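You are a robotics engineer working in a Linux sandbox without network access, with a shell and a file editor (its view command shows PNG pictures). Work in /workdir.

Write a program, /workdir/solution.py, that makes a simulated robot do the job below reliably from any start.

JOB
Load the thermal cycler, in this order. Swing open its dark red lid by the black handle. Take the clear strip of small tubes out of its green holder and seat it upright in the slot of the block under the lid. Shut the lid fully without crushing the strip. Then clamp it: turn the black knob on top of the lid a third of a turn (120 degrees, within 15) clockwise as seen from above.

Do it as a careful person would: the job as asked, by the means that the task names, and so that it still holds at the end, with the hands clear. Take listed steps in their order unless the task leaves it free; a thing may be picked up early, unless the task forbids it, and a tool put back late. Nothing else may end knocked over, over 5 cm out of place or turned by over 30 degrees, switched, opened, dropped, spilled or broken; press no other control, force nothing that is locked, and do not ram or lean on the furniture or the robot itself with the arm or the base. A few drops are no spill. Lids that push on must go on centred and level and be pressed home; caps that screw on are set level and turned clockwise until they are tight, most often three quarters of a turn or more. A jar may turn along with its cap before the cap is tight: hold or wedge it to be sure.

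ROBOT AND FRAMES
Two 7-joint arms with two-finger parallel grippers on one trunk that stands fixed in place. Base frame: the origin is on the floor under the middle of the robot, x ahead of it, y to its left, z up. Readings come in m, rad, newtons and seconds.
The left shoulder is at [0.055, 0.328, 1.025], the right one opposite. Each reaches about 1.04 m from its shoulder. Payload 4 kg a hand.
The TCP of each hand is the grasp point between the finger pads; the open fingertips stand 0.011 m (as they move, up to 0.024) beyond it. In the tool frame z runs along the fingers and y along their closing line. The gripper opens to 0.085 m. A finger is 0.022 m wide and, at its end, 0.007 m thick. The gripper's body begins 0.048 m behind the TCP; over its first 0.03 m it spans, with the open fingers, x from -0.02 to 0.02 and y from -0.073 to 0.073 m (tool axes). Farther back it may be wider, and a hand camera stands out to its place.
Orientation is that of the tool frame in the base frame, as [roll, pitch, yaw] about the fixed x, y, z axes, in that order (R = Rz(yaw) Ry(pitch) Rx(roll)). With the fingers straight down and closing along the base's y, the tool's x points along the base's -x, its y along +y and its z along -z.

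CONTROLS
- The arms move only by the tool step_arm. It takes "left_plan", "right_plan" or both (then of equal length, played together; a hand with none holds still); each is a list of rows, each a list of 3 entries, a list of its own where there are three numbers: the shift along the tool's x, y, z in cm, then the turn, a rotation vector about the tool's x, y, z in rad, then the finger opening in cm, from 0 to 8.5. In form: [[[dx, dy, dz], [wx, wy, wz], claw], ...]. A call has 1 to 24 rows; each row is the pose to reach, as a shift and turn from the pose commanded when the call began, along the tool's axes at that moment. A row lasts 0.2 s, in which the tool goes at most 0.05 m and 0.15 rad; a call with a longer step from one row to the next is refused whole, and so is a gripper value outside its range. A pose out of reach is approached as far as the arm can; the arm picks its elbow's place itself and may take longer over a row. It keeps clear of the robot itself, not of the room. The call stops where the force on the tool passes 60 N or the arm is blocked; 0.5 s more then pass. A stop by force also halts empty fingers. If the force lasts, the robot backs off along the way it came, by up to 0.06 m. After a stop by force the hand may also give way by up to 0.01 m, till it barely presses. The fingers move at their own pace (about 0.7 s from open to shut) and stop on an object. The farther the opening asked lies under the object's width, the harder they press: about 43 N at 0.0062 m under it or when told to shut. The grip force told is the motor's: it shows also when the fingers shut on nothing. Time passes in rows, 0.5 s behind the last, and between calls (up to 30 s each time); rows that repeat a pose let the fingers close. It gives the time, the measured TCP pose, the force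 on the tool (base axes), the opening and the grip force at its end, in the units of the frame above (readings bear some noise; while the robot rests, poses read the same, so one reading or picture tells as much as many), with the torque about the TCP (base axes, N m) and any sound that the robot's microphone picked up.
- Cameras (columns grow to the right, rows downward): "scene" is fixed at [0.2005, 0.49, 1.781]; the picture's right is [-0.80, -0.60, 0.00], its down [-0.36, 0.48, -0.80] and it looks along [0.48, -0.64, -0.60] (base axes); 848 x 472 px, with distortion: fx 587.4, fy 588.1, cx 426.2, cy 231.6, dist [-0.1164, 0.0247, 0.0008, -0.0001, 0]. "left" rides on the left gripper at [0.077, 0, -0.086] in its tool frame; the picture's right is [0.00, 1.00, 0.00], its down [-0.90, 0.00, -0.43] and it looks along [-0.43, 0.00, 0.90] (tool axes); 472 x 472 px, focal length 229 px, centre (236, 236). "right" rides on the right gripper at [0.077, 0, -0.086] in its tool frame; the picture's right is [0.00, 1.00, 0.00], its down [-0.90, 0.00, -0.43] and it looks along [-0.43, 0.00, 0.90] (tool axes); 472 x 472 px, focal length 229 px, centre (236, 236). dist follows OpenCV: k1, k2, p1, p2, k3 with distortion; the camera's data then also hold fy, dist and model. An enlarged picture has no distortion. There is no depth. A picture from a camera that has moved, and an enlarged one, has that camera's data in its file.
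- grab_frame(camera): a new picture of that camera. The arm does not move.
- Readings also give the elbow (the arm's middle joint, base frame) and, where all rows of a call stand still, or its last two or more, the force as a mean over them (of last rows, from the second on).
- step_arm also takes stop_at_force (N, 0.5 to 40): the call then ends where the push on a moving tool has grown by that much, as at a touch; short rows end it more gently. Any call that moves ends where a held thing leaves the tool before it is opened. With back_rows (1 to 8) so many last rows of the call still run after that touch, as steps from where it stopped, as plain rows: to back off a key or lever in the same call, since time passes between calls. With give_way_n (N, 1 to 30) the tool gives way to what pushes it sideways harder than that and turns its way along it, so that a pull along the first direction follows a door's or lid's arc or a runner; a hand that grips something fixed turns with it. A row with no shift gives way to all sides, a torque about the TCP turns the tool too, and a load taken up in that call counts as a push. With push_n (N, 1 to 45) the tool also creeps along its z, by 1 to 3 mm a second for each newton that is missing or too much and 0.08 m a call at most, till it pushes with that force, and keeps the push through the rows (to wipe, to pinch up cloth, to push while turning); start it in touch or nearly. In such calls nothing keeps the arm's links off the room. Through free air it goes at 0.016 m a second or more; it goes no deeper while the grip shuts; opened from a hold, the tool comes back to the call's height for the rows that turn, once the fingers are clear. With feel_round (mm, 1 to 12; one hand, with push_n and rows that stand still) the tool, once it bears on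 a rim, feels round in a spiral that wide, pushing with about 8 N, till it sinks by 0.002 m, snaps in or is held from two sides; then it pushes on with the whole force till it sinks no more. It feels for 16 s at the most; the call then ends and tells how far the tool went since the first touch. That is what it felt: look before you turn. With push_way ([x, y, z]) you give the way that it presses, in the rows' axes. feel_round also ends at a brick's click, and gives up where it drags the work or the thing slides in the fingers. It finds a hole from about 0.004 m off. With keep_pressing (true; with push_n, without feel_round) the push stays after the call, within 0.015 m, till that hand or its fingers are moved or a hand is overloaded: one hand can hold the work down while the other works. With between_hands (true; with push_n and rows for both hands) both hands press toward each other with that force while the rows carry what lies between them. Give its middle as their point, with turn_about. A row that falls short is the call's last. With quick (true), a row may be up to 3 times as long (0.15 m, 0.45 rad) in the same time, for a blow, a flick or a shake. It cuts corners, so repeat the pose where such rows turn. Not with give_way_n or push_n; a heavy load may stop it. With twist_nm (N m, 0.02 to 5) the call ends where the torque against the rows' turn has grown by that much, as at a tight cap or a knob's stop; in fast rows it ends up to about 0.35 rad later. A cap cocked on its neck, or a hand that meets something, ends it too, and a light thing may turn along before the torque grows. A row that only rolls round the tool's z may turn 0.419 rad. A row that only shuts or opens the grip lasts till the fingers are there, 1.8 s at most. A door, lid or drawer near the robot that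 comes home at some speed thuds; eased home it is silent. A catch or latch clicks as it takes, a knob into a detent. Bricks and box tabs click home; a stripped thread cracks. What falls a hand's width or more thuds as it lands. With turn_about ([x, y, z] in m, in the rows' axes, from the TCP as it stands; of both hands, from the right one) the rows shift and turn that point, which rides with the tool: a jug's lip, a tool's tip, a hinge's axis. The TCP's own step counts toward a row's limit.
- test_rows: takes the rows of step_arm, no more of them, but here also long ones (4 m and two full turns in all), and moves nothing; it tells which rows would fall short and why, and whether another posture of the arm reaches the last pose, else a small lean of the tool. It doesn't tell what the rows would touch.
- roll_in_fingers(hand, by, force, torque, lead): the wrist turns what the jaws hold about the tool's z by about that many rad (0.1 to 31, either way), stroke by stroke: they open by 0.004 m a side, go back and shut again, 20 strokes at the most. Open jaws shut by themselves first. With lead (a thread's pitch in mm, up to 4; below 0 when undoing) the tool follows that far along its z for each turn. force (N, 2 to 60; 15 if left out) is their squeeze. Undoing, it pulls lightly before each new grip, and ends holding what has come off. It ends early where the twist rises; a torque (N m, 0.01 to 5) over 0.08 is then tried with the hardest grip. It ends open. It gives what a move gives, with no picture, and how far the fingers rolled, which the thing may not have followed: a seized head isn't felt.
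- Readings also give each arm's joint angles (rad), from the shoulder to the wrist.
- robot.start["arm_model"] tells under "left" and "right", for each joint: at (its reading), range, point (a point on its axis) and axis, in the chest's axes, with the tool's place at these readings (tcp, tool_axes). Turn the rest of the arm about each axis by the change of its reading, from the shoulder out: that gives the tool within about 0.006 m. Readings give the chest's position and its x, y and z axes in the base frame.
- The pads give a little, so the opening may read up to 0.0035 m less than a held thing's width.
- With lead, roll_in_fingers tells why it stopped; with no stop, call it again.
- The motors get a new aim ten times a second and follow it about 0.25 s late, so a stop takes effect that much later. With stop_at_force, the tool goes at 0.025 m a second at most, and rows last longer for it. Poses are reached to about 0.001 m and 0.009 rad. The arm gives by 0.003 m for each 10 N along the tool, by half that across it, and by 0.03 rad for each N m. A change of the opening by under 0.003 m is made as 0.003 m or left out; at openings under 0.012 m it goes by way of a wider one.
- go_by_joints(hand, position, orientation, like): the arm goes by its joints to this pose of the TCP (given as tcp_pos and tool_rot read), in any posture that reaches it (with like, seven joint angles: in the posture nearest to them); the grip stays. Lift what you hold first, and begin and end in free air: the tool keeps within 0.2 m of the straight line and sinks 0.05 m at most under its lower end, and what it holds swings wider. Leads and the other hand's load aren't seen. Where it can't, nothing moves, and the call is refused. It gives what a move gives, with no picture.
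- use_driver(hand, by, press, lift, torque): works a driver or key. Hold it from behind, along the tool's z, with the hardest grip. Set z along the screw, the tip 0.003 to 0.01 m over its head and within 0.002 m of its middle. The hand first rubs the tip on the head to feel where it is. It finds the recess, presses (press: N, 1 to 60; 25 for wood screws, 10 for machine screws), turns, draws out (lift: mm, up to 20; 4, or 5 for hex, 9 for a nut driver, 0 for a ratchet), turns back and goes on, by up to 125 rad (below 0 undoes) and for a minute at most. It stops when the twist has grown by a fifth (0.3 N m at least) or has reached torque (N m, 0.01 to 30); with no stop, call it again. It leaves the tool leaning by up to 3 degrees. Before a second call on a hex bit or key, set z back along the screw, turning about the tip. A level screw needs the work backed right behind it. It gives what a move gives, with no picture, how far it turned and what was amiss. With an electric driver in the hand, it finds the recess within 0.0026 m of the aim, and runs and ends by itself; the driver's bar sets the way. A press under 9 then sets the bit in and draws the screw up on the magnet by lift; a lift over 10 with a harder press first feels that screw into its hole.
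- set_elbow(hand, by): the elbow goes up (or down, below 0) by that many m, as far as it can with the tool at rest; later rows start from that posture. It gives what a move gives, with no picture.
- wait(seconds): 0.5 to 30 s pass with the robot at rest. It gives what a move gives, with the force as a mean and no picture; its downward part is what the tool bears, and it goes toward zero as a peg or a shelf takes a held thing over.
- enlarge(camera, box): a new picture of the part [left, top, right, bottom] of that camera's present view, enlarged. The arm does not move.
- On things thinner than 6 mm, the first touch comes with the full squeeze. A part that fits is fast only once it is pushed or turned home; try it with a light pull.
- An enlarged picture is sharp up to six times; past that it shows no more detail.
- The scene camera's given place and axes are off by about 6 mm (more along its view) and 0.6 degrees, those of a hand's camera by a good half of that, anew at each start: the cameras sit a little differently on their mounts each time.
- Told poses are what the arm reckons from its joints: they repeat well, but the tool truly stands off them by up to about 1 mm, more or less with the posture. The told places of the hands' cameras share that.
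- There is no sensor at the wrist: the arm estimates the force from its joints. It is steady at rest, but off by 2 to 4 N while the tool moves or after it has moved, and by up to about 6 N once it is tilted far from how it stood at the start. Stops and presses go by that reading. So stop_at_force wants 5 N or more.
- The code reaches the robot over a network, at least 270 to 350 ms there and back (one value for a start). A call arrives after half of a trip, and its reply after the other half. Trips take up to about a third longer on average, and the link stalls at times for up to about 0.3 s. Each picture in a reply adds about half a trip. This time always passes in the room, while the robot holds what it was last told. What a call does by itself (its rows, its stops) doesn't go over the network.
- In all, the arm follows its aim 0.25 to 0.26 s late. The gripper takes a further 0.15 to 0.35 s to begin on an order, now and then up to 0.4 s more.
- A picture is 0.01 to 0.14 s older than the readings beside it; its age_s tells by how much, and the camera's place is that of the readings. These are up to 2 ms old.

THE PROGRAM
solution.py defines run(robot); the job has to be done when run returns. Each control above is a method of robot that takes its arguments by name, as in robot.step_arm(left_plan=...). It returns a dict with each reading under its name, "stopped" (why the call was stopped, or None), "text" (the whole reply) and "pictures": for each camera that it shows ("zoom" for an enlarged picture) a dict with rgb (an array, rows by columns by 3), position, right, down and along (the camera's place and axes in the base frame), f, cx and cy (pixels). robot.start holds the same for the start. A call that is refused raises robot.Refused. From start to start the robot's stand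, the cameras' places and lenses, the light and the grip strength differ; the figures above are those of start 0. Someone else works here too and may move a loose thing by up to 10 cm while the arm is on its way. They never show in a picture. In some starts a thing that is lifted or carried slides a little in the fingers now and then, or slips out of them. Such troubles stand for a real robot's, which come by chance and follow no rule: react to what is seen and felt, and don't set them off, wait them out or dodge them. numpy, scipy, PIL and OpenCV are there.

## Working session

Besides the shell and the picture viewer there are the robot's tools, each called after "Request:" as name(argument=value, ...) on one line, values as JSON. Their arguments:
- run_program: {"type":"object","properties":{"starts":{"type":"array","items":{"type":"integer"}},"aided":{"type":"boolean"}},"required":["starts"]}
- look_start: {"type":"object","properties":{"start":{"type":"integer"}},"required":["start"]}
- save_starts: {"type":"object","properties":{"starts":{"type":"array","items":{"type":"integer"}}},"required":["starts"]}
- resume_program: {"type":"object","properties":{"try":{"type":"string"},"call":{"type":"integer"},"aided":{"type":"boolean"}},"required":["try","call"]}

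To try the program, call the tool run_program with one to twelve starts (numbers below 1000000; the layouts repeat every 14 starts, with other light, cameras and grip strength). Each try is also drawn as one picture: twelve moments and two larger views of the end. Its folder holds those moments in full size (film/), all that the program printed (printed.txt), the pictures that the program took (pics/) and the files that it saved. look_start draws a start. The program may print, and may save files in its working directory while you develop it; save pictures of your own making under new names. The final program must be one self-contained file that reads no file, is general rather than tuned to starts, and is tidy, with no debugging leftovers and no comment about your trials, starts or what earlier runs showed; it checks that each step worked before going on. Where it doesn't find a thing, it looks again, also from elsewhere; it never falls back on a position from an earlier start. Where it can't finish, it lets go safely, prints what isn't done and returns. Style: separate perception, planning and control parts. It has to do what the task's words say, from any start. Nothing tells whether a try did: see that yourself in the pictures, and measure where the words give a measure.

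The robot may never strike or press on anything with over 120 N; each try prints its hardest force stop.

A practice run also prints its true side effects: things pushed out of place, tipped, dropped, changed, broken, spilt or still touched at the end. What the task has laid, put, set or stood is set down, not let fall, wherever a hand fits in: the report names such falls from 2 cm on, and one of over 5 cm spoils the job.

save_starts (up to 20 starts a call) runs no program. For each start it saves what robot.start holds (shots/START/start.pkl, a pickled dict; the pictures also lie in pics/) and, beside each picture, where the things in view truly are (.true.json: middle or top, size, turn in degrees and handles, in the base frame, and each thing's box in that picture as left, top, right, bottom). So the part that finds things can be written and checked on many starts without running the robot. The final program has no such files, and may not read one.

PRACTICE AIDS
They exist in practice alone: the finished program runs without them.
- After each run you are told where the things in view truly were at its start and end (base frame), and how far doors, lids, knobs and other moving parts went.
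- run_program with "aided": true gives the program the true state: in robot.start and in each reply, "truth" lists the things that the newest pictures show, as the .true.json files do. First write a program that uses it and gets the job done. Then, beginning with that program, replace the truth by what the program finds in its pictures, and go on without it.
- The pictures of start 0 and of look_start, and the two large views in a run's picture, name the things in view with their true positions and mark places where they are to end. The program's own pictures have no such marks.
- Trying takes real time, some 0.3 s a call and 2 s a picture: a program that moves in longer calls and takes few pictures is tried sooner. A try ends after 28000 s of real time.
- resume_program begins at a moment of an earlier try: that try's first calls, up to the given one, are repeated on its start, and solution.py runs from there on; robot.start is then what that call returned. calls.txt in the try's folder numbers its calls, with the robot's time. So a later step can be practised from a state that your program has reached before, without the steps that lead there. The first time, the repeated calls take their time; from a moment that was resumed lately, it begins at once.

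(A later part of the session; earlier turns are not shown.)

```bash
cd /workdir/dev; ls; cat build.sh; wc -l src/*; cat src/p0_head.py src/p1_perception.py
```

```text
base.py
build.sh
e1.py
e10.py
e2.py
e3.py
e4.py
e5.py
e6.py
e7.py
e8.py
e9.py
hook.py
kin.py
lg
lg2
lg3
lib0.py
lq
mont.py
mounts.pkl
old
pic.py
quiet.py
rec.py
shots.py
src
t.py
t_all.py
t_cal.py
t_cmp.py
t_comb.py
t_cover.py
t_cover2.py
t_crop.py
t_cyc.py
t_dims.py
t_fall.py
t_fall2.py
t_goals.py
t_hdims.py
t_ik.py
t_j.py
t_j2.py
t_lid.py
t_plan.py
t_route.py
t_row.py
t_row2.py
t_seat.py
t_seat2.py
t_seat3.py
t_wrist.py
#!/bin/bash
cd /workdir/dev; cat src/p*.py "$@" > ../solution.py; python -c "import ast;ast.parse(open('/workdir/solution.py').read())"; wc -l ../solution.py
  122 src/p0_head.py
  413 src/p1_perception.py
  283 src/p2_planning.py
   84 src/p3_control.py
  364 src/p4_job.py
 1266 total
"""Load a thermal cycler: open its lid, seat the tube strip, shut the lid, turn the clamp knob.

The left hand does the work; the right one only fetches a strip that has fallen out of its reach.
Lengths are in m, angles in rad and forces in N. Each thing has a frame of its own, with x away
from its front, y to its left and z up.
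"""
from collections import namedtuple
from itertools import product

import cv2
import numpy as np
from scipy import ndimage
from scipy.optimize import least_squares, minimize
from scipy.spatial.transform import Rotation

X, Y, Z = np.eye(3)
DEG = np.pi / 180

# The cycler, from the foot of the knob on its shut lid.
KNOB_RADIUS, KNOB_HEIGHT = 0.0234, 0.0226
HANDLE = np.array([-0.1374, 0.0, -0.0215])
HANDLE_RADIUS, HANDLE_HALF_WIDTH = 0.0043, 0.045
HINGE = np.array([0.116, 0.0, -0.051])
BLOCK_TOP = np.array([-0.010, 0.0, -0.043])
DECK_LEVEL, BENCH_LEVEL = -0.057, -0.187
BODY_FRONT, DECK_FRONT, OPEN_LID_FRONT, BODY_BACK, BODY_HALF_WIDTH = -0.24, -0.132, 0.05, 0.16, 0.13
CONTROLS_TOP, CONTROLS_HALF = np.array([-0.20, 0.0, -0.098]), np.array([0.022, 0.115])
DISPLAY, DISPLAY_HALF = np.array([-0.146, 0.0, -0.070]), np.array([0.02, 0.115])

# The block and the holder, each from the top of the rim round its slot.
BLOCK_HALF = np.array([0.0175, 0.051])
SLOT_DEPTH = 0.011
HOLDER_HALF, HOLDER_RIM_HALF, HOLDER_HEIGHT = np.array([0.0346, 0.0518]), np.array([0.0175, 0.0518]), 0.015

# The strip, from the middle of its top. Its eight tubes have pale caps and hold a green liquid.
STRIP_THICKNESS, STRIP_LENGTH, STRIP_HEIGHT = 0.007, 0.076, 0.030
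TUBE_PITCH, CAP_LEVEL, LIQUID_LEVEL = 0.009, 0.0015, -0.0235
STRIP_POINTS = np.array(list(product((-0.5, 0.5), np.linspace(-0.5, 0.5, 9), np.linspace(-1, 0, 7)))) \
    * [STRIP_THICKNESS, STRIP_LENGTH, STRIP_HEIGHT]


class Unfinished(Exception):
    """The job cannot go on."""


# ------------------------------------------------------------------------------ geometry

def turn(vector):
    return Rotation.from_rotvec(np.asarray(vector, float)).as_matrix()


def rotation_vector(axes):
    return Rotation.from_matrix(axes).as_rotvec()


def unit(vectors):
    return vectors / np.maximum(np.linalg.norm(vectors, axis=-1, keepdims=True), 1e-12)


def wrap(angle, period=2 * np.pi):
    return (angle + period / 2) % period - period / 2


class Pose:
    """A place p and axes R (as columns). pose(points) maps points out of its frame."""

    def __init__(self, p=(0, 0, 0), R=np.eye(3)):
        self.p, self.R = np.array(p, float), np.array(R, float)

    @staticmethod
    def level(p, yaw):
        return Pose(p, turn(yaw * Z))

    def __call__(self, points):
        return np.asarray(points, float) @ self.R.T + self.p

    def __matmul__(self, other):
        return Pose(self(other.p), self.R @ other.R)

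    def inverse(self):
        return Pose(-self.R.T @ self.p, self.R.T)

    def shifted(self, by):
        return Pose(self.p + by, self.R)

    def nudged(self, by):
        """Moved by six numbers in its own axes: a shift and a rotation vector."""
        return self @ Pose(by[:3], turn(by[3:]))

    def way_to(self, other):
        """The six numbers that nudge this pose onto the other."""
        step = self.inverse() @ other
        return np.r_[step.p, rotation_vector(step.R)]

    def is_near(self, other, distance, angle):
        way = self.way_to(other)
        return np.linalg.norm(way[:3]) < distance and np.linalg.norm(way[3:]) < angle

    @property
    def yaw(self):
        return np.arctan2(-self.R[0, 1], self.R[1, 1])


def lid_pose(cycler, angle):
    return cycler @ Pose(HINGE, turn(angle * Y)) @ Pose(-HINGE)


def seated_in(slot):
    """The pose of a strip that stands on the floor of this slot."""
    return slot @ Pose((STRIP_HEIGHT - SLOT_DEPTH) * Z)


def is_upright(strip):
    return strip.R[2, 2] > np.cos(25 * DEG)


def stands_in(strip, slot):
    """Whether the strip stands on the floor of this slot, either way round. It may lean a little there."""
    ways = [seated_in(slot @ Pose.level([0, 0, 0], flip)).way_to(strip) for flip in (0, np.pi)]
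    return any(np.all(np.abs(way) < [0.006, 0.004, 0.005, 3 * DEG, 10 * DEG, 6 * DEG]) for way in ways)


# ---------------------------------------------------------------------------- perception

class View:
    """A picture with its camera, whose x is the picture's right and z its line of sight."""

    def __init__(self, picture, mount_error=np.zeros(6)):
        axes = np.c_[picture["right"], picture["down"], picture["along"]]
        self.told = Pose(picture["position"], Rotation.from_matrix(axes).as_matrix())
        self.camera = self.told.nudged(mount_error)
        self.focal = np.array([picture["f"], picture.get("fy") or picture["f"]], float)
        self.centre = np.array([picture["cx"], picture["cy"]], float) - 0.5
        rgb = np.ascontiguousarray(picture["rgb"])
        if picture.get("dist") is not None:
            matrix = np.r_[np.c_[np.diag(self.focal), self.centre], [Z]]
            rgb = cv2.undistort(rgb, matrix, np.array(picture["dist"], float))
        self.rgb = cv2.GaussianBlur(rgb.astype(np.float32), (0, 0), 0.7)
        self.red, self.green, self.blue = (self.rgb[..., k].copy() for k in range(3))
        self.grey = self.rgb.mean(axis=2)

    def project(self, points, camera=None):
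        local = (camera or self.camera).inverse()(points)
        return local[..., :2] / np.maximum(local[..., 2:], 1e-6) * self.focal + self.centre

    def rays(self, pixels):
        flat = (np.asarray(pixels, float) - self.centre) / self.focal
        return unit(np.concatenate([flat, np.ones_like(flat[..., :1])], axis=-1) @ self.camera.R.T)

    def on_level(self, pixels, height):
        rays = self.rays(pixels)
        return self.camera.p + rays * (height - self.camera.p[2]) / np.minimum(rays[..., 2:], -1e-3)

    def sample(self, channel, points):
        return sample(channel, self.project(points))

    def pixels_per_metre(self, point):
        return self.focal[0] / max(self.camera.inverse()(point)[2], 1e-3)


def sample(channel, pixels):
    """Values between the pixels; NaN outside the picture."""
    return ndimage.map_coordinates(channel, [pixels[..., 1], pixels[..., 0]], order=1, cval=np.nan)


def blackness(view):
    """High on black things, even where they glint, and low on white and red ones."""
    return view.green - 2 * view.red


def dullness(view):
    return -view.grey


def greenness(view):
    return view.green - (view.red + view.blue) / 2


def dark_red(view):
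    return (view.red > 1.35 * view.green) & (view.red > view.green + 20) & (view.blue > 0.85 * view.green)


def blobs(mask, least_area):
    """The outer contours of a mask's parts, the largest first."""
    contours, _ = cv2.findContours(mask.astype(np.uint8), cv2.RETR_EXTERNAL, cv2.CHAIN_APPROX_NONE)
    large = [c[:, 0] for c in contours if cv2.contourArea(c) >= least_area]
    return sorted(large, key=cv2.contourArea, reverse=True)


def filled(contour, shape):
    return cv2.fillPoly(np.zeros(shape, np.uint8), [contour], 1) > 0


def level_box(view, contour, height):
    """A contour laid on a level: its box's pose (y along the long side), width and length."""
    points = view.on_level(contour, height)[:, :2]
    centre, (a, b), angle = cv2.minAreaRect((points * 1000).astype(np.float32))
    yaw = wrap(angle * DEG + (np.pi / 2 if a > b else 0), np.pi)
    return Pose.level([centre[0] / 1000, centre[1] / 1000, height], yaw), min(a, b) / 1000, max(a, b) / 1000


# Outlines: given the eye's place in a thing's frame, rows of (point, tangent, outward way).

def straight_edge(start, end, outward, count=10):
    start, end = np.array(start, float), np.array(end, float)
    return np.array([[point, unit(end - start), outward] for point in np.linspace(start, end, count)])


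def rod_edges(start, end, radius, eye, count):
    start, end = np.array(start, float), np.array(end, float)
    side = unit(np.cross(end - start, eye - start))
    return np.concatenate([straight_edge(start + s * radius * side, end + s * radius * side, s * side, count)
                           for s in (1, -1)])


def knob_outline(eye):
    rows = []
    for angle in np.arange(0, 360, 9) * DEG:
        outward = turn(angle * Z) @ X
        faces_eye = outward @ (eye - KNOB_RADIUS * outward) > 0
        rows.append([KNOB_RADIUS * outward + (0 if faces_eye else KNOB_HEIGHT) * Z, np.cross(Z, outward), outward])
    return np.array(rows)


def bar_outline(eye):
    return rod_edges(HANDLE - 0.03 * Y, HANDLE + 0.03 * Y, HANDLE_RADIUS, eye, 12)


def handle_outline(eye):
    legs = [rod_edges(HANDLE + [0.014, side, 0], HANDLE + [0.026, side, 0], HANDLE_RADIUS, eye, 5)
            for side in (HANDLE_HALF_WIDTH, -HANDLE_HALF_WIDTH)]
    return np.concatenate([bar_outline(eye)] + legs)


def lid_outline(eye):
    return np.concatenate([knob_outline(eye), handle_outline(eye)])


def rectangle_edges(half, level):
    x, y = half
    return [straight_edge([s * x, -0.9 * y, level], [s * x, 0.9 * y, level], s * X, 20) for s in (1, -1)] + \
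           [straight_edge([-0.8 * x, s * y, level], [0.8 * x, s * y, level], s * Y, 12) for s in (1, -1)]


def block_outline(eye):
    return np.concatenate(rectangle_edges(BLOCK_HALF, 0))


def holder_outline(eye):
    x, y = HOLDER_HALF
    rows = []
    for s in (1, -1):
        level = -HOLDER_HEIGHT if s * eye[0] > x else -SLOT_DEPTH
        rows.append(straight_edge([s * x, -0.9 * y, level], [s * x, 0.9 * y, level], s * X, 20))
        if s * eye[1] < y:
            rows.append(straight_edge([-0.014, s * y, 0], [0.014, s * y, 0], s * Y))
        level = -HOLDER_HEIGHT if s * eye[1] > y else -SLOT_DEPTH
        for end in (1, -1):
            rows.append(straight_edge([end * 0.026, s * y, level], [end * 0.032, s * y, level], s * Y, 4))
    return np.concatenate(rows)


def match_edges(view, channel, outline, pose, reach):
    """For each outline point, the steepest outward fall of the channel within reach of it."""
    points, tangents, outward = outline(pose.inverse()(view.camera.p)).transpose(1, 0, 2)
    pixels = view.project(pose(points))
    along = unit(view.project(pose(points + 1e-4 * tangents)) - pixels)
    normals = along[:, ::-1] * [1, -1]
    normals *= np.sign(np.sum(normals * (view.project(pose(points + 1e-4 * outward)) - pixels), axis=1))[:, None]
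    span = max(3.0, reach * view.pixels_per_metre(pose.p))
    steps = np.arange(-span, span + 0.25, 0.5)
    line = pixels[:, None] + steps[None, :, None] * normals[:, None]
    profile = np.mean([sample(channel, line + k * along[:, None]) for k in (-1.5, 0, 1.5)], axis=0)
    fall = np.nan_to_num(profile[:, :-4] - profile[:, 4:])
    best = np.argmax(fall[:, 1:-1], axis=1) + 1
    before, peak, after = (fall[np.arange(len(best)), best + k] for k in (-1, 0, 1))
    offset = steps[best + 2] + 0.25 * (before - after) / np.minimum(before - 2 * peak + after, -1e-6)
    good = (peak > 8) & (peak >= before) & (peak >= after)
    return points[good], (pixels + offset[:, None] * normals)[good], normals[good], len(points)


def fit_outline(views, channel, outline, place, sizes, reaches, mount_error=None):
    """Find the numbers for which the outline at place(numbers) lies on the edges in the views.

    sizes tells how large each number may well be. Given a mount_error, that is refined too.
    Returns the numbers, the mount error and the share of the outline that was found.
    """
    count = len(sizes)
    if mount_error is not None:
        sizes = np.r_[sizes, [0.004] * 3 + [0.006] * 3, [0.0003] * 3 * len(views)]
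    numbers = np.zeros(len(sizes))
    channels = [channel(view) for view in views]

    def cameras(values):
        if mount_error is None:
            return [view.camera for view in views]
        slack = values[count + 6:].reshape(-1, 3)
        return [view.told.nudged(mount_error + values[count:count + 6]).shifted(s) for view, s in zip(views, slack)]

    def misses(values):
        pose = place(values[:count])
        return np.concatenate([np.sum((view.project(pose(points), camera) - pixels) * normals, axis=1)
                               for view, camera, (points, pixels, normals, _) in zip(views, cameras(values), matches)])

    def residuals(scaled):
        miss = misses(scaled * sizes) / softness
        return np.r_[np.sign(miss) * np.sqrt(2 * np.log1p(miss ** 2)), scaled]

    for reach in reaches:
        matches = [match_edges(view, c, outline, place(numbers[:count]), reach) for view, c in zip(views, channels)]
        softness = max(0.7, 0.3 * reach * views[0].pixels_per_metre(place(numbers[:count]).p))
        numbers = least_squares(residuals, numbers / sizes, max_nfev=15).x * sizes
        for view, camera in zip(views, cameras(numbers)):
            view.camera = camera
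    share = np.sum(np.abs(misses(numbers)) < 1.5) / sum(match[3] for match in matches)
    return numbers[:count], None if mount_error is None else mount_error + numbers[count:count + 6], share


def fit_level_pose(views, channel, outline, guess, reaches, mount_error=None):
    """The pose of a thing that stands level, the mount error and the share of its outline found."""
    def place(numbers):
        return Pose.level(guess.p + numbers[:3], guess.yaw + numbers[3])

    numbers, mount_error, share = fit_outline(views, channel, outline, place, np.array([0.02, 0.02, 0.02, 0.2]),
                                              reaches, mount_error)
    return place(numbers), mount_error, share


def find_knob(view):
    """The rough foot of the knob: a round black spot in a wide dark red face. None if unseen."""
    red = dark_red(view)
    best = None
    for face in blobs(ndimage.binary_opening(red), 800):
        inside = filled(face, red.shape)
        dark = inside & ~red & (view.red < 0.6 * np.median(view.red[inside & red]))
        for spot in blobs(ndimage.binary_closing(dark, iterations=3), 60):
            hull = cv2.convexHull(spot)
            area, (centre, radius) = cv2.contourArea(hull), cv2.minEnclosingCircle(hull)
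            is_round = area > 0.65 * np.pi * radius ** 2
            if is_round and 8 < inside.sum() / area < 55 and (best is None or radius > best[1]):
                best = centre, radius
    if best is None:
        return None
    depth = 1.05 * KNOB_RADIUS * view.focal[0] / (best[1] + 0.5)
    ray = view.rays(best[0])
    guess = Pose(view.camera.p + ray * depth / (ray @ view.camera.R[:, 2]) - KNOB_HEIGHT / 2 * Z)
    knob, _, share = fit_level_pose([view], blackness, knob_outline, guess, (0.008, 0.004))
    return knob.p if share > 0.7 else None


def handle_contrast(view, black, lid):
    """How much darker the handle's place is than its surroundings, were the lid at this pose."""
    points, _, outward = handle_outline(lid.inverse()(view.camera.p)).transpose(1, 0, 2)
    inner, outer = (view.sample(black, lid(points + k * HANDLE_RADIUS * outward)) for k in (-1, 1))
    return np.nansum(np.clip(inner - outer, -80, 80))


def locate_cycler(views):
    """The shut cycler's pose and the hand camera's mount error from several views, or None."""
    seen = [(view, blackness(view), foot) for view in views for foot in [find_knob(view)] if foot is not None]
    if len(seen) < 3:
        return None

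    def contrast(yaw):
        return sum(max(handle_contrast(view, black, Pose.level(foot + rise * Z, yaw))
                       for rise in np.linspace(-0.006, 0.006, 5)) for view, black, foot in seen)

    views, _, feet = zip(*seen)
    pose = Pose.level(np.mean(feet, axis=0), max(np.arange(-60, 61, 1.5) * DEG, key=contrast))
    pose, error, _ = fit_level_pose(views, blackness, knob_outline, pose, (0.015, 0.006), np.zeros(6))
    pose, error, share = fit_level_pose(views, blackness, lid_outline, pose, (0.006, 0.003, 0.0015, 0.001), error)
    return (pose, error) if share > 0.7 else None


def bar_contrast(view, black, lid):
    """How much darker the handle's bar is than both its sides, were the lid at this pose."""
    side = unit(np.cross(Y, lid.inverse()(view.camera.p) - HANDLE))
    across = HANDLE_RADIUS * np.array([-1.6, 1.6, -0.6, 0, 0.6])[:, None, None] * side
    values = view.sample(black, lid(HANDLE + np.linspace(-0.03, 0.03, 13)[:, None] * Y + across))
    return np.median(np.nan_to_num(values[2:].min(axis=0) - values[:2].max(axis=0)))


def measure_lid(view, cycler):
    """How far the lid stands open, by its handle and the red body behind that. None if unseen."""
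    red, black = dark_red(view).astype(np.float32), blackness(view)
    body = HANDLE + [[0.045, y, z] for y in np.linspace(-0.05, 0.05, 11) for z in (-0.012, 0.012)]
    angles = [angle for angle in np.arange(-3, 100, 0.25) * DEG
              if np.sum(view.sample(red, lid_pose(cycler, angle)(body)) > 0.5) > len(body) / 3]
    if not angles:
        return None
    rough = max(angles, key=lambda angle: bar_contrast(view, black, lid_pose(cycler, angle)))
    numbers, _, share = fit_outline([view], blackness, bar_outline,
                                    lambda numbers: lid_pose(cycler, rough + numbers[0]).shifted(numbers[1:]),
                                    np.array([0.05, 0.001, 0.001, 0.001]), (0.003, 0.0015))
    return rough + numbers[0] if share > 0.75 else None


def measure_knob(view, cycler):
    """The pose of the knob's foot, with x along its white pointer. None if that is unseen."""
    knob, _, share = fit_level_pose([view], blackness, knob_outline, cycler, (0.006, 0.002))
    angles = np.arange(360) * DEG
    spokes = np.linspace(0.009, 0.019, 8)[:, None, None] * np.c_[np.cos(angles), np.sin(angles), 0 * angles]
    brightness = np.nan_to_num(view.sample(view.grey, knob.p + KNOB_HEIGHT * Z + spokes)).mean(axis=0)
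    brightness -= np.median(brightness)
    pointer = brightness > brightness.max() / 2
    if share < 0.35 or brightness.max() < 40 or pointer.sum() > 45:
        return None
    return Pose.level(knob.p, np.angle(np.sum((brightness * np.exp(1j * angles))[pointer])))


def locate_block(view, cycler):
    """The top of the block's rim, or None."""
    block, _, share = fit_level_pose([view], dullness, block_outline, cycler @ Pose(BLOCK_TOP), (0.003, 0.0015, 0.0008))
    return block if share > 0.5 and np.linalg.norm(block.p - cycler(BLOCK_TOP)) < 0.005 else None


def green_patches(view, bench):
    """Green patches that could be the holder or a part of it: pose, and whether it looks whole."""
    green = (view.green > 1.25 * view.red) & (view.green > 1.15 * view.blue) & (greenness(view) > 20)
    patches = []
    for contour in blobs(ndimage.binary_closing(green, iterations=2), 60):
        pose, width, length = level_box(view, contour, bench + HOLDER_HEIGHT / 2)
        if 0.02 < width < 0.11 and 0.045 < length < 0.14:
            patches.append((pose.shifted(HOLDER_HEIGHT / 2 * Z), width > 0.06 and length > 0.095))
    return sorted(patches, key=lambda patch: not patch[1])


def locate_holder(view, guess):
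    """The top of the holder's rim, or None."""
    holder, _, share = fit_level_pose([view], greenness, holder_outline, guess, (0.008, 0.004, 0.002, 0.0008))
    return holder if share > 0.7 else None


def row_strength(view, channel, strip, level):
    """How strongly the channel rises at each tube of the strip, at this level of it."""
    middle, along = strip(level * Z), strip.R[:, 1]
    across = unit(np.cross(along, middle - view.camera.p))
    tubes, offsets = (np.arange(84) - 41.5) / 12, np.linspace(-0.0045, 0.0045, 13)
    patch = view.sample(channel, middle + TUBE_PITCH * tubes[:, None, None] * along + offsets[:, None] * across)
    if np.isnan(patch).any():
        return 0.0
    return -2 * np.mean(np.cos(2 * np.pi * tubes) * np.average(patch, axis=1, weights=np.exp(-(offsets / 0.0028) ** 2)))


def refined(pose, score):
    """The pose nearby at which the score peaks."""
    steps = np.array([0.001, 0.001, 0.002, 0.02, 0.04, 0.02])
    fit = minimize(lambda numbers: 0.05 * numbers @ numbers - score(pose.nudged(numbers * steps)),
                   np.zeros(6), method="BFGS", options={"eps": 0.02, "maxiter": 15})
    return pose.nudged(fit.x * steps)


def locate_strip(view, guess):
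    """The pose of a strip that is near the guess, by its rows of caps and liquid. None if unseen."""
    green = greenness(view)

    def strengths(strip):
        return row_strength(view, view.grey, strip, CAP_LEVEL), 3 * row_strength(view, green, strip, LIQUID_LEVEL)

    def best_of(poses):
        return max(poses, key=lambda strip: sum(strengths(strip)))

    strip = best_of(guess.nudged([x, y, z, 0, 0, 0]) for x in np.linspace(-0.006, 0.006, 7)
                    for y in (-0.002, 0, 0.002) for z in (-0.006, -0.003, 0, 0.003))
    strip = best_of(strip.nudged([0, 0, 0, 0, lean, 0]) for lean in np.arange(-24, 25, 3) * DEG)
    strip = refined(strip, lambda strip: sum(strengths(strip)))
    caps, liquid = strengths(strip)
    return strip if caps + liquid > 10 and liquid > 2 else None


def best_tube_row(view, green, plane, half_width, half_length):
    """The plainest row of eight green spots along y in a plane: its score and its pose."""
    steps = [np.arange(-half, half, 0.001) for half in (half_width, half_length)]
    grid = np.stack(np.meshgrid(*steps, [0], indexing="ij"), axis=-1)[:, :, 0]
    flat = cv2.GaussianBlur(np.nan_to_num(view.sample(green, plane(grid)), nan=40), (0, 0), 0.8, sigmaY=1.5)
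    gaps = (flat + np.roll(flat, 1, axis=1)) / 2
    spots = flat - np.maximum(np.roll(gaps, 4, axis=1), np.roll(gaps, -5, axis=1))
    tubes = np.sort([np.roll(spots, 9 * k - 31, axis=1) for k in range(8)], axis=0)
    score = (tubes[2] + tubes[:6].mean(axis=0))[:, 36:-36] / 2
    i, j = np.unravel_index(np.argmax(score), score.shape)
    return score[i, j], plane @ Pose(grid[i, j + 36])


def is_on_display(view, cycler, point):
    """Whether the point is seen where the cycler's display is, whose letters resemble a row of tubes."""
    behind = view.on_level(view.project(point), cycler(DISPLAY)[2])
    return np.all(np.abs(cycler.inverse()(behind) - DISPLAY)[:2] < DISPLAY_HALF)


def find_tube_row(view, cycler, ground, radius):
    """The rough pose of the liquid in a strip near this point on the ground, with y along it. Or None."""
    green = np.clip(greenness(view), -3, 40)
    level = [best_tube_row(view, green, Pose.level(ground + 0.008 * Z, yaw), radius, radius)
             for yaw in np.arange(-90, 90, 4) * DEG]
    facing = Pose.level(ground + STRIP_LENGTH / 2 * Z, np.arctan2(*view.camera.R[1::-1, 2]))
    on_end = [best_tube_row(view, green, facing @ Pose(ahead * X, np.c_[Y, Z, X]), radius, 0.040)
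              for ahead in np.arange(-radius, radius, 0.002)]
    rows = sorted(level + on_end, key=lambda found: -found[0])
    return next((row for score, row in rows if score > 1.5 and not is_on_display(view, cycler, row.p)), None)


def edge_strength(view, strip):
    """How plainly the outline of the strip's box shows, be it lighter or darker than what is behind."""
    corners = [[x * STRIP_THICKNESS / 2, y * STRIP_LENGTH / 2, -z * STRIP_HEIGHT]
               for x in (-1, 1) for y in (-1, 1) for z in (0, 1)]
    hull = cv2.convexHull(view.project(strip(corners)).astype(np.float32))[:, 0]
    reach, total = 0.001 * view.pixels_per_metre(strip.p), 0
    for start, end in zip(hull, np.roll(hull, 1, axis=0)):
        line, normal = np.linspace(start, end, 20), unit(end - start)[::-1] * [1, -1]
        step = sample(view.grey, line + reach * normal) - sample(view.grey, line - reach * normal)
        total += np.minimum(np.abs(np.nan_to_num(step)), 20).mean() * np.linalg.norm(end - start)
    return total / cv2.arcLength(hull, True)


def locate_fallen_strip(views, row, can_rest):
    """The pose of a strip in any attitude in which it can rest, from close views and its rough row. Or None."""
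    greens = [greenness(view) for view in views]

    def liquid(pose):
        return np.mean([row_strength(view, green, pose, 0) for view, green in zip(views, greens)])

    def outline(strip):
        return sum(edge_strength(view, strip) + 0.2 * min(row_strength(view, view.grey, strip, CAP_LEVEL), 20)
                   for view in views)

    row = max((row.nudged([x, y, 0, 0, 0, yaw]).shifted(depth * unit(row.p - views[0].camera.p))
               for depth in np.arange(-0.030, 0.025, 0.003) for x in (-0.004, 0, 0.004)
               for y in (-0.003, 0, 0.003) for yaw in (-0.04, 0.04)), key=liquid)
    row = refined(row, lambda pose: 3 * liquid(pose))
    if liquid(row) < 1.5:
        return None
    strips = [row.nudged([0, shift, 0, 0, lean, 0]) @ Pose(-LIQUID_LEVEL * Z)
              for shift in (-TUBE_PITCH, 0, TUBE_PITCH) for lean in np.arange(-180, 180, 3) * DEG]
    return max(filter(can_rest, strips), key=outline, default=None)
```

```bash
cd /workdir/dev; cat src/p2_planning.py src/p3_control.py
```

```text
# ------------------------------------------------------------------------------ planning

LID_OPEN, KNOB_TURN = 76 * DEG, 120 * DEG
GRIP_PITCH = 30 * DEG
GRIP_PITCHES = turn(np.arange(30, 151, 5)[:, None] * DEG * Y)
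OPEN, FINGER_HALF_WIDTH = 0.085, 0.011
EASY_POSTURE = [0.4, 0.15, -0.25, 1.48, 0.8, 0.93, -0.9]  # Elbow up, each joint far from its limits.
WRIST, WRIST_REACH, WRIST_NEAREST, WRIST_TURN = -0.31 * Z, 0.725, 0.25, 150 * DEG
LIFT = 0.03

Grip = namedtuple("Grip", "tool held width skew")  # held is the strip's pose in the frame of the shut hand.
Move = namedtuple("Move", "effort arm grip goal")


def tool_axes(pitch, heading=0.0, roll=0.0):
    """Fingers pointing down by pitch. With no roll they close sideways and the camera is on top."""
    return turn(heading * Z) @ turn((np.pi / 2 + pitch) * Y) @ turn((np.pi + roll) * Z)


class Arm:
    """Where an arm stands and which poses suit it. sign is 1 on the left and -1 on the right."""

    def __init__(self, side, sign):
        self.side, self.shoulder = side, np.array([0.055, sign * 0.328, 1.025])
        self.easy_axes = tool_axes(55 * DEG, -sign * 15 * DEG)
        self.ready = Pose([0.55, sign * 0.15, 1.30], tool_axes(35 * DEG))
        self.parking = Pose([0.30, sign * 0.55, 1.18], tool_axes(90 * DEG, np.pi))

    def bearing(self, point):
        return np.arctan2(*(point - self.shoulder)[1::-1])

    def effort(self, tools):
        """Small for poses that are easy to take and to lift from, and infinite for those out of reach."""
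        wrists = tools.p + tools.R @ WRIST
        stretch = np.linalg.norm(wrists + LIFT * Z - self.shoulder, axis=-1) / WRIST_REACH
        crowding = WRIST_NEAREST / np.maximum(wrists[..., 0], 0.01)
        twist = np.arccos(np.clip((np.sum(self.easy_axes * tools.R, axis=(-2, -1)) - 1) / 2, -1, 1)) / WRIST_TURN
        flatness = tools.R[..., 2, 2] - self.easy_axes[2, 2]
        total = stretch ** 12 + crowding ** 12 + twist ** 4 + flatness ** 2
        return np.where((stretch < 1) & (crowding < 1) & (twist < 1), total, np.inf)


LEFT, RIGHT = Arm("left", 1), Arm("right", -1)


def backed(tool, distance):
    return tool @ Pose(-distance * Z)


def between(start, end, stride):
    """Poses on the straight way from start to end, at most stride and 0.12 rad apart."""
    way = start.way_to(end)
    count = max(1, int(np.ceil(max(np.linalg.norm(way[:3]) / stride, np.linalg.norm(way[3:]) / 0.12))))
    return [start.nudged(way * k / count) for k in range(1, count + 1)]


def turned_away(thing):
    """A thing that looks the same from both sides, with its x pointing away from the shoulder."""
    return thing if thing.R[:2, 0] @ (thing.p - LEFT.shoulder)[:2] > 0 else thing @ Pose.level([0, 0, 0], np.pi)


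def surveys():
    """High poses from which the hand camera covers the bench."""
    return [Pose(LEFT.ready.p + aside * Y, turn(heading * DEG * Z) @ LEFT.ready.R)
            for aside, heading in ((0, 0), (-0.15, -25), (-0.30, -35), (0.20, 15))]


def aimed_at(point, axes, distance, mount):
    """The tool's pose at which its camera has the point in the middle of its view."""
    return Pose(point - axes @ mount(distance * Z), axes)


def lid_views(knob, mount):
    """Poses round the shut lid that differ enough to tell how the camera sits on the hand."""
    return [aimed_at(knob - 0.04 * X, tool_axes(pitch * DEG, heading * DEG, roll * DEG), distance, mount)
            for pitch, heading, roll, distance in
            ((35, 15, 0, 0.26), (35, -35, 0, 0.26), (45, -10, -75, 0.28), (40, 0, 90, 0.28))]


def looking_at(point, heading, back, up):
    return Pose.level(point, heading) @ Pose([-back, 0, up], tool_axes(GRIP_PITCH))


def handle_grip(cycler, angle):
    """One finger over the handle and one under it. The bar rolls between them as the lid swings."""
    axes = cycler.R @ tool_axes(15 * DEG - 0.2 * angle, 0, np.pi / 2)
    return backed(Pose(lid_pose(cycler, angle)(HANDLE), axes), 0.006)


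def lid_swing(cycler, start, end):
    count = int(np.clip(abs(end - start) / (0.5 * DEG), 1, 24))
    return [handle_grip(cycler, angle) for angle in np.linspace(start, end, count + 1)[1:]]


def knob_grip(knob, heading):
    return Pose.level(knob, heading) @ Pose([-0.006, 0, 0.0255], tool_axes(28 * DEG))


def fingertip(opening):
    """How far the fingertips, which swing on links, stand beyond the TCP."""
    return np.sqrt(0.057 ** 2 - (opening / 2 - 0.0052) ** 2) - 0.032


def opening_for(width):
    return min(1.4 * width + 0.018, OPEN)


def hand_points(width):
    """Points on the outside of the hand round a thing of this width, in the tool's frame."""
    span, ring = opening_for(width) / 2, np.arange(0, 360, 30) * DEG
    tips = product(np.linspace(-1, 1, 3) * FINGER_HALF_WIDTH, (width / 2, span + 0.007), [fingertip(width)])
    fingers = product((-0.013, 0.013), [span + 0.01], [-0.005])
    links = product((-0.016, 0.016), [span + 0.022], [-0.026])
    body = product((-0.023, 0.023), (0, 0.025, 0.05, 0.076), (-0.046, -0.078))
    camera = [[0.097, 0.022, -0.072], [0.115, 0.022, -0.105], [0.092, 0.045, -0.15], [-0.067, 0.02, -0.11]]
    half = np.array([*tips, *fingers, *links, *body, *camera])
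    wrist = [[0.05 * np.cos(a), 0.05 * np.sin(a), z] for a in ring for z in (-0.10, -0.16, -0.23, -0.31)]
    return np.r_[half, half * [1, -1, 1], wrist]


class Terrain:
    """The heights of the bench, the open cycler and the holder, and the ways over them."""

    def __init__(self, cycler, block, holder):
        self.cycler, self.block = cycler, block
        self.bench = cycler.p[2] + BENCH_LEVEL
        self.side = np.sign(cycler.inverse()(holder.p)[1])
        self.boxes = [(cycler @ Pose(CONTROLS_TOP), CONTROLS_HALF), (block, BLOCK_HALF),
                      (holder, HOLDER_RIM_HALF), (holder.shifted(-SLOT_DEPTH * Z), HOLDER_HALF)]

    def heights(self, points, margin=0.0):
        """The highest ground within a margin of each point."""
        x, y, _ = self.cycler.inverse()(points).T
        x, over_body = x + margin, np.abs(y) < BODY_HALF_WIDTH + margin
        top = np.where(x > OPEN_LID_FRONT, 0.25, DECK_LEVEL + np.minimum(x - DECK_FRONT, 0)) + self.cycler.p[2]
        heights = np.where(over_body & (x > BODY_FRONT) & (x < BODY_BACK + 2 * margin), top, self.bench)
        for box, half in self.boxes:
            over_box = np.all(np.abs(box.inverse()(points)[..., :2]) < half + margin, axis=-1)
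            heights = np.where(over_box, np.maximum(heights, box.p[2]), heights)
        return heights

    def gap(self, points, margin=0.0):
        return np.min(points[..., 2] - self.heights(points, margin))

    def under(self, point):
        return np.r_[point[:2], self.heights(point)]

    def can_rest(self, strip):
        return -SLOT_DEPTH - 0.005 < self.gap(strip(STRIP_POINTS)) < 0.008

    def settled(self, strip):
        """A seen strip as it rests on the ground: square to the level if it is nearly so and lies lower."""
        steepest = max(np.r_[strip.R.T, -strip.R.T], key=lambda axis: axis[2])
        middle = Pose(-STRIP_HEIGHT / 2 * Z)
        poses = [strip]
        if steepest[2] > np.cos(20 * DEG):
            poses.append(Pose((strip @ middle).p, turn(np.cross(steepest, Z)) @ strip.R) @ middle.inverse())
        lowest = min((pose.shifted(-self.gap(pose(STRIP_POINTS)) * Z) for pose in poses),
                     key=lambda pose: pose(middle.p)[2])
        return lowest if abs(lowest(middle.p)[2] - strip(middle.p)[2]) < 0.007 else strip

    def viewpoint(self, spot, pitch, aside, mount):
        """A pose with a free view of a spot, well above all that stands on the bench."""
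        def merits(tool):
            is_high = tool.p[2] > self.bench + 0.14 and self.gap(tool(hand_points(OPEN)), 0.02) > 0.04
            sight_line = np.linspace(spot + 0.02 * Z, tool(mount.p), 30)
            return is_high, LEFT.effort(tool) < np.inf, self.gap(sight_line, 0.005) > 0

        return max((aimed_at(spot, tool_axes(pitch + steeper * DEG, LEFT.bearing(spot) + aside), distance, mount)
                    for steeper in (0, 10, -10, 20, 30, 40) for distance in np.arange(0.28, 0.45, 0.02)), key=merits)

    def search_spots(self, near):
        """Places to look for a fallen strip: under a point first, then farther and farther from it."""
        places = [(-0.05, 0), (-0.29, 0)] + list(product((-0.29, -0.14, 0.0), (-0.40, -0.24, 0.24)))
        spots = [self.under(self.cycler([x, -self.side * y, 0])) for x, y in places]
        return [self.under(near)] + sorted(spots, key=lambda spot: np.linalg.norm((spot - near)[:2]))

    def route(self, arm, poses, body, clearance):
        """Through the poses, as high as the body's points need, the wrist keeping within its turn."""
        keys = [np.r_[pose.p, rotation_vector(arm.easy_axes.T @ pose.R)] for pose in poses]
        rows = [keys[0]]
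        for start, end in zip(keys, keys[1:]):
            count = np.linalg.norm((end - start).reshape(2, 3), axis=1) / [0.025, 0.1]
            rows.extend(np.linspace(start, end, int(count.max()) + 2)[1:])
        rows = [Pose(row[:3], arm.easy_axes @ turn(row[3:])) for row in rows]
        lack = np.array([max(clearance - self.gap(row(body), clearance), 0) for row in rows])
        order = np.arange(len(rows))
        rises = np.max(lack - 0.012 * np.abs(order[:, None] - order), axis=1)
        return [row.shifted(rise * Z) for row, rise in zip(rows, rises)] + poses[-1:]

    def carry_route(self, arm, start, goal, held, width):
        """Low over the bench, and up to the deck or down from it beside the cycler, clear of its controls."""
        low, high = sorted((self.cycler.inverse()(strip.p) for strip in (start, goal)), key=lambda place: place[2])
        lane, places = self.side * 0.24, []
        if low[2] < DECK_LEVEL < high[2]:
            places = [[low[0], lane, low[2]], [-0.19, lane, 0.01]][::1 if start.p[2] < goal.p[2] else -1]
        ways = [self.cycler @ Pose(place, tool_axes(GRIP_PITCH)) @ Pose(-held.p) for place in places]
        return self.route(arm, [start @ held.inverse(), *ways, goal @ held.inverse()],
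                          np.r_[hand_points(width), held(STRIP_POINTS)], 0.012)

    def resting_places(self):
        """Free level places near the robot where the strip can be laid or stood for a new grip."""
        attitudes = [turn(yaw * DEG * Z) @ turn(np.pi / 2 * Y) for yaw in range(0, 360, 15)]
        attitudes += [turn(yaw * DEG * Z) for yaw in (-30, 0)]
        for place, axes in product(((-0.30, 0.02, BENCH_LEVEL), (-0.30, 0.10, BENCH_LEVEL), (-0.08, 0, DECK_LEVEL)),
                                   attitudes):
            ground = self.cycler(np.multiply(place, [1, self.side, 1]))
            strip = Pose(ground, axes) @ Pose(STRIP_HEIGHT / 2 * Z)
            strip = strip.shifted((ground[2] - strip(STRIP_POINTS)[:, 2].min()) * Z)
            if self.gap(strip(STRIP_POINTS), 0.015) > -0.001:
                yield strip


def strip_grips(strip):
    """Grips across each level axis of the strip, with the lowest corner of the pads well down on it.

    A lying strip can also be taken askew: it turns square to the fingers as they shut.
    One on its end or its head can also be taken as it would be when lying, so as to lay it down.
    """
    if strip.R[2, 2] < 0.5 and abs(strip.R[2, 0]) < 0.5:
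        for lean in (np.pi / 2, -np.pi / 2):
            yield from (grip._replace(tool=strip @ grip.held.inverse())
                        for grip in strip_grips(Pose(R=turn(lean * Y))) if grip.skew == 0)
    down = min(0.014, (STRIP_THICKNESS / 2 - 0.001) / max(abs(strip.R[2, 0]), 0.01))
    middle, top = -STRIP_HEIGHT / 2 * Z, -0.002 * Z
    holds = [(Y, STRIP_LENGTH, top, 0), (Y, STRIP_LENGTH, middle, 0)]
    for aside in (-0.022 * Y, 0 * Y, 0.022 * Y):
        holds += [(X, STRIP_THICKNESS, top + aside, 0)]
        holds += [(Z, STRIP_HEIGHT, middle + aside, skew * DEG) for skew in (0, -15, 15, -30, 30)]
    for (axis, width, point, skew), sign in product(holds, (1, -1)):
        closing, centre = sign * strip.R @ axis, strip(point)
        if abs(closing[2]) < 0.5:
            up = unit(Z - closing[2] * closing)
            level_axes = np.c_[-up, closing, np.cross(closing, up)]
            swivel = Pose.level(centre, skew) @ Pose(-centre)
            for pitch in GRIP_PITCHES:
                axes = level_axes @ pitch
                corner = [-np.copysign(FINGER_HALF_WIDTH, axes[2, 0]), 0, fingertip(width)]
                square = Pose(centre - down * up - axes @ corner, axes)
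                yield Grip(swivel @ square, square.inverse() @ strip, width, skew)


def stacked(poses):
    return Pose([pose.p for pose in poses], [pose.R for pose in poses])


def best_move(arm, strip, goals, terrain, blocked=(), margin=0.002):
    """The easiest way to bring the strip to one of the goals, each a pose and the effort left there. Or None."""
    hands = {width: hand_points(width) for width in (STRIP_LENGTH, STRIP_HEIGHT, STRIP_THICKNESS)}
    grips = [grip for grip in strip_grips(strip)
             if arm.effort(grip.tool) < np.inf and terrain.gap(grip.tool(hands[grip.width]), margin) > -0.001
             and not any(grip.tool.is_near(tool, 0.015, 22 * DEG) for tool in blocked)]
    if not grips:
        return None
    taking = arm.effort(stacked([grip.tool for grip in grips])) + [4 * grip.skew ** 2 for grip in grips]
    tools_on_strip = stacked([grip.held.inverse() for grip in grips])
    moves = []
    for (goal, rest), flip in product(goals, (0, np.pi)):
        goal = goal @ Pose.level([0, 0, 0], flip)
        puts = goal @ tools_on_strip
        off_pitch = 20 * goal.R[2, 2] * (puts.R[:, 2, 2] + np.sin(GRIP_PITCH)) ** 2
        totals = taking + arm.effort(puts) + off_pitch + rest
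        moves += [Move(total, arm, grip, goal) for total, grip in zip(totals, grips) if total < np.inf]
    for move in sorted(moves, key=lambda move: move.effort):
        if terrain.gap((move.goal @ move.grip.held.inverse())(hands[move.grip.width]), 0.004) > -0.004:
            return move
    return None


def next_move(strip, terrain, blocked):
    """The first of the fewest moves that seat the strip in the block, shunning blocked grips. Or None."""
    goals = [(seated_in(terrain.block), 0)]
    for regrips in range(3):
        if regrips:
            places = terrain.resting_places()
            sequels = [(place, best_move(LEFT, place, goals, terrain, margin=0.012)) for place in places]
            goals = [(place, sequel.effort) for place, sequel in sequels if sequel]
        move = best_move(LEFT, strip, goals, terrain, blocked)
        if move:
            return move
    return best_move(RIGHT, strip, goals, terrain, blocked)


# ------------------------------------------------------------------------------- control

class Hand:
    """One arm with its gripper and camera."""

    def __init__(self, robot, arm):
        self.robot, self.arm, self.side, self.reply = robot, arm, arm.side, robot.start
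        self.claw = OPEN
        self.first_posture = self.reading("joint angles")
        self.lens = View(robot.start["pictures"][self.side])
        self.mount = self.pose.inverse() @ self.lens.told
        self.mount_error = np.zeros(6)

    def reading(self, name):
        return self.reply[f"{self.side}_{name}"]

    @property
    def pose(self):
        return Pose(self.reading("tcp_pos"), Rotation.from_euler("xyz", self.reading("tool_rot")).as_matrix())

    def is_at(self, pose):
        return self.pose.is_near(pose, 0.012, 0.08)

    def holds(self, width):
        return self.reading("gripper_force") > 5 and abs(self.reading("gripper_width") - width) < 0.004

    def step(self, ways, **stops):
        plan = [[(100 * way[:3]).tolist(), way[3:].tolist(), 100 * self.claw] for way in ways]
        self.reply = self.robot.step_arm(**{f"{self.side}_plan": plan}, **stops)

    def follow(self, poses, stride=0.04, **stops):
        """Move through the poses. False if the arm was stopped or fell short."""
        rows = [row for start, end in zip([self.pose] + poses, poses) for row in between(start, end, stride)]
        for first in range(0, len(rows), 24):
            self.step([self.pose.way_to(row) for row in rows[first:first + 24]], **stops)
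            if self.reply["stopped"] or not self.is_at(rows[first:first + 24][-1]):
                return False
        return True

    def go(self, *poses, claw=None, stride=0.04):
        """Move through free air as far as the arm reaches, the fingers going to a new opening on the way."""
        self.claw = self.claw if claw is None else claw
        if not self.follow(list(poses), stride) and self.reply["stopped"]:
            raise Unfinished(self.reply["stopped"])

    def feel_to(self, pose, force, stride=0.01):
        """Move gently. False if something is in the way, which the noisy force must tell twice at one place."""
        touch = np.inf
        for _ in range(5):
            if self.follow([pose], stride, stop_at_force=force):
                return True
            if np.linalg.norm(self.pose.p - touch) < 0.003:
                break
            touch = self.pose.p
        return False

    def swing_to(self, pose, posture):
        self.reply = self.robot.go_by_joints(hand=self.side, position=pose.p.tolist(), like=list(posture),
                                             orientation=Rotation.from_matrix(pose.R).as_euler("xyz").tolist())
        if self.reply["stopped"]:
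            raise Unfinished(self.reply["stopped"])

    def get_ready(self):
        self.swing_to(self.arm.ready, EASY_POSTURE)

    def park(self):
        self.swing_to(self.arm.parking, self.first_posture)

    def set_claw(self, opening):
        self.claw = opening
        self.step([np.zeros(6)])

    def look(self, point=None, radius=None):
        """The camera's whole view, or the part of it round a point, enlarged."""
        if point is None:
            return View(self.robot.grab_frame(camera=self.side)["pictures"][self.side], self.mount_error)
        self.lens.camera = (self.pose @ self.mount).nudged(self.mount_error)
        size = min(self.lens.grey.shape)
        half = int(np.clip(radius * self.lens.pixels_per_metre(point), size / 12, size / 2))
        u, v = np.clip(self.lens.project(point), half, size - half).astype(int).tolist()
        reply = self.robot.enlarge(camera=self.side, box=[u - half, v - half, u + half, v + half])
        return View(reply["pictures"]["zoom"], self.mount_error)
```

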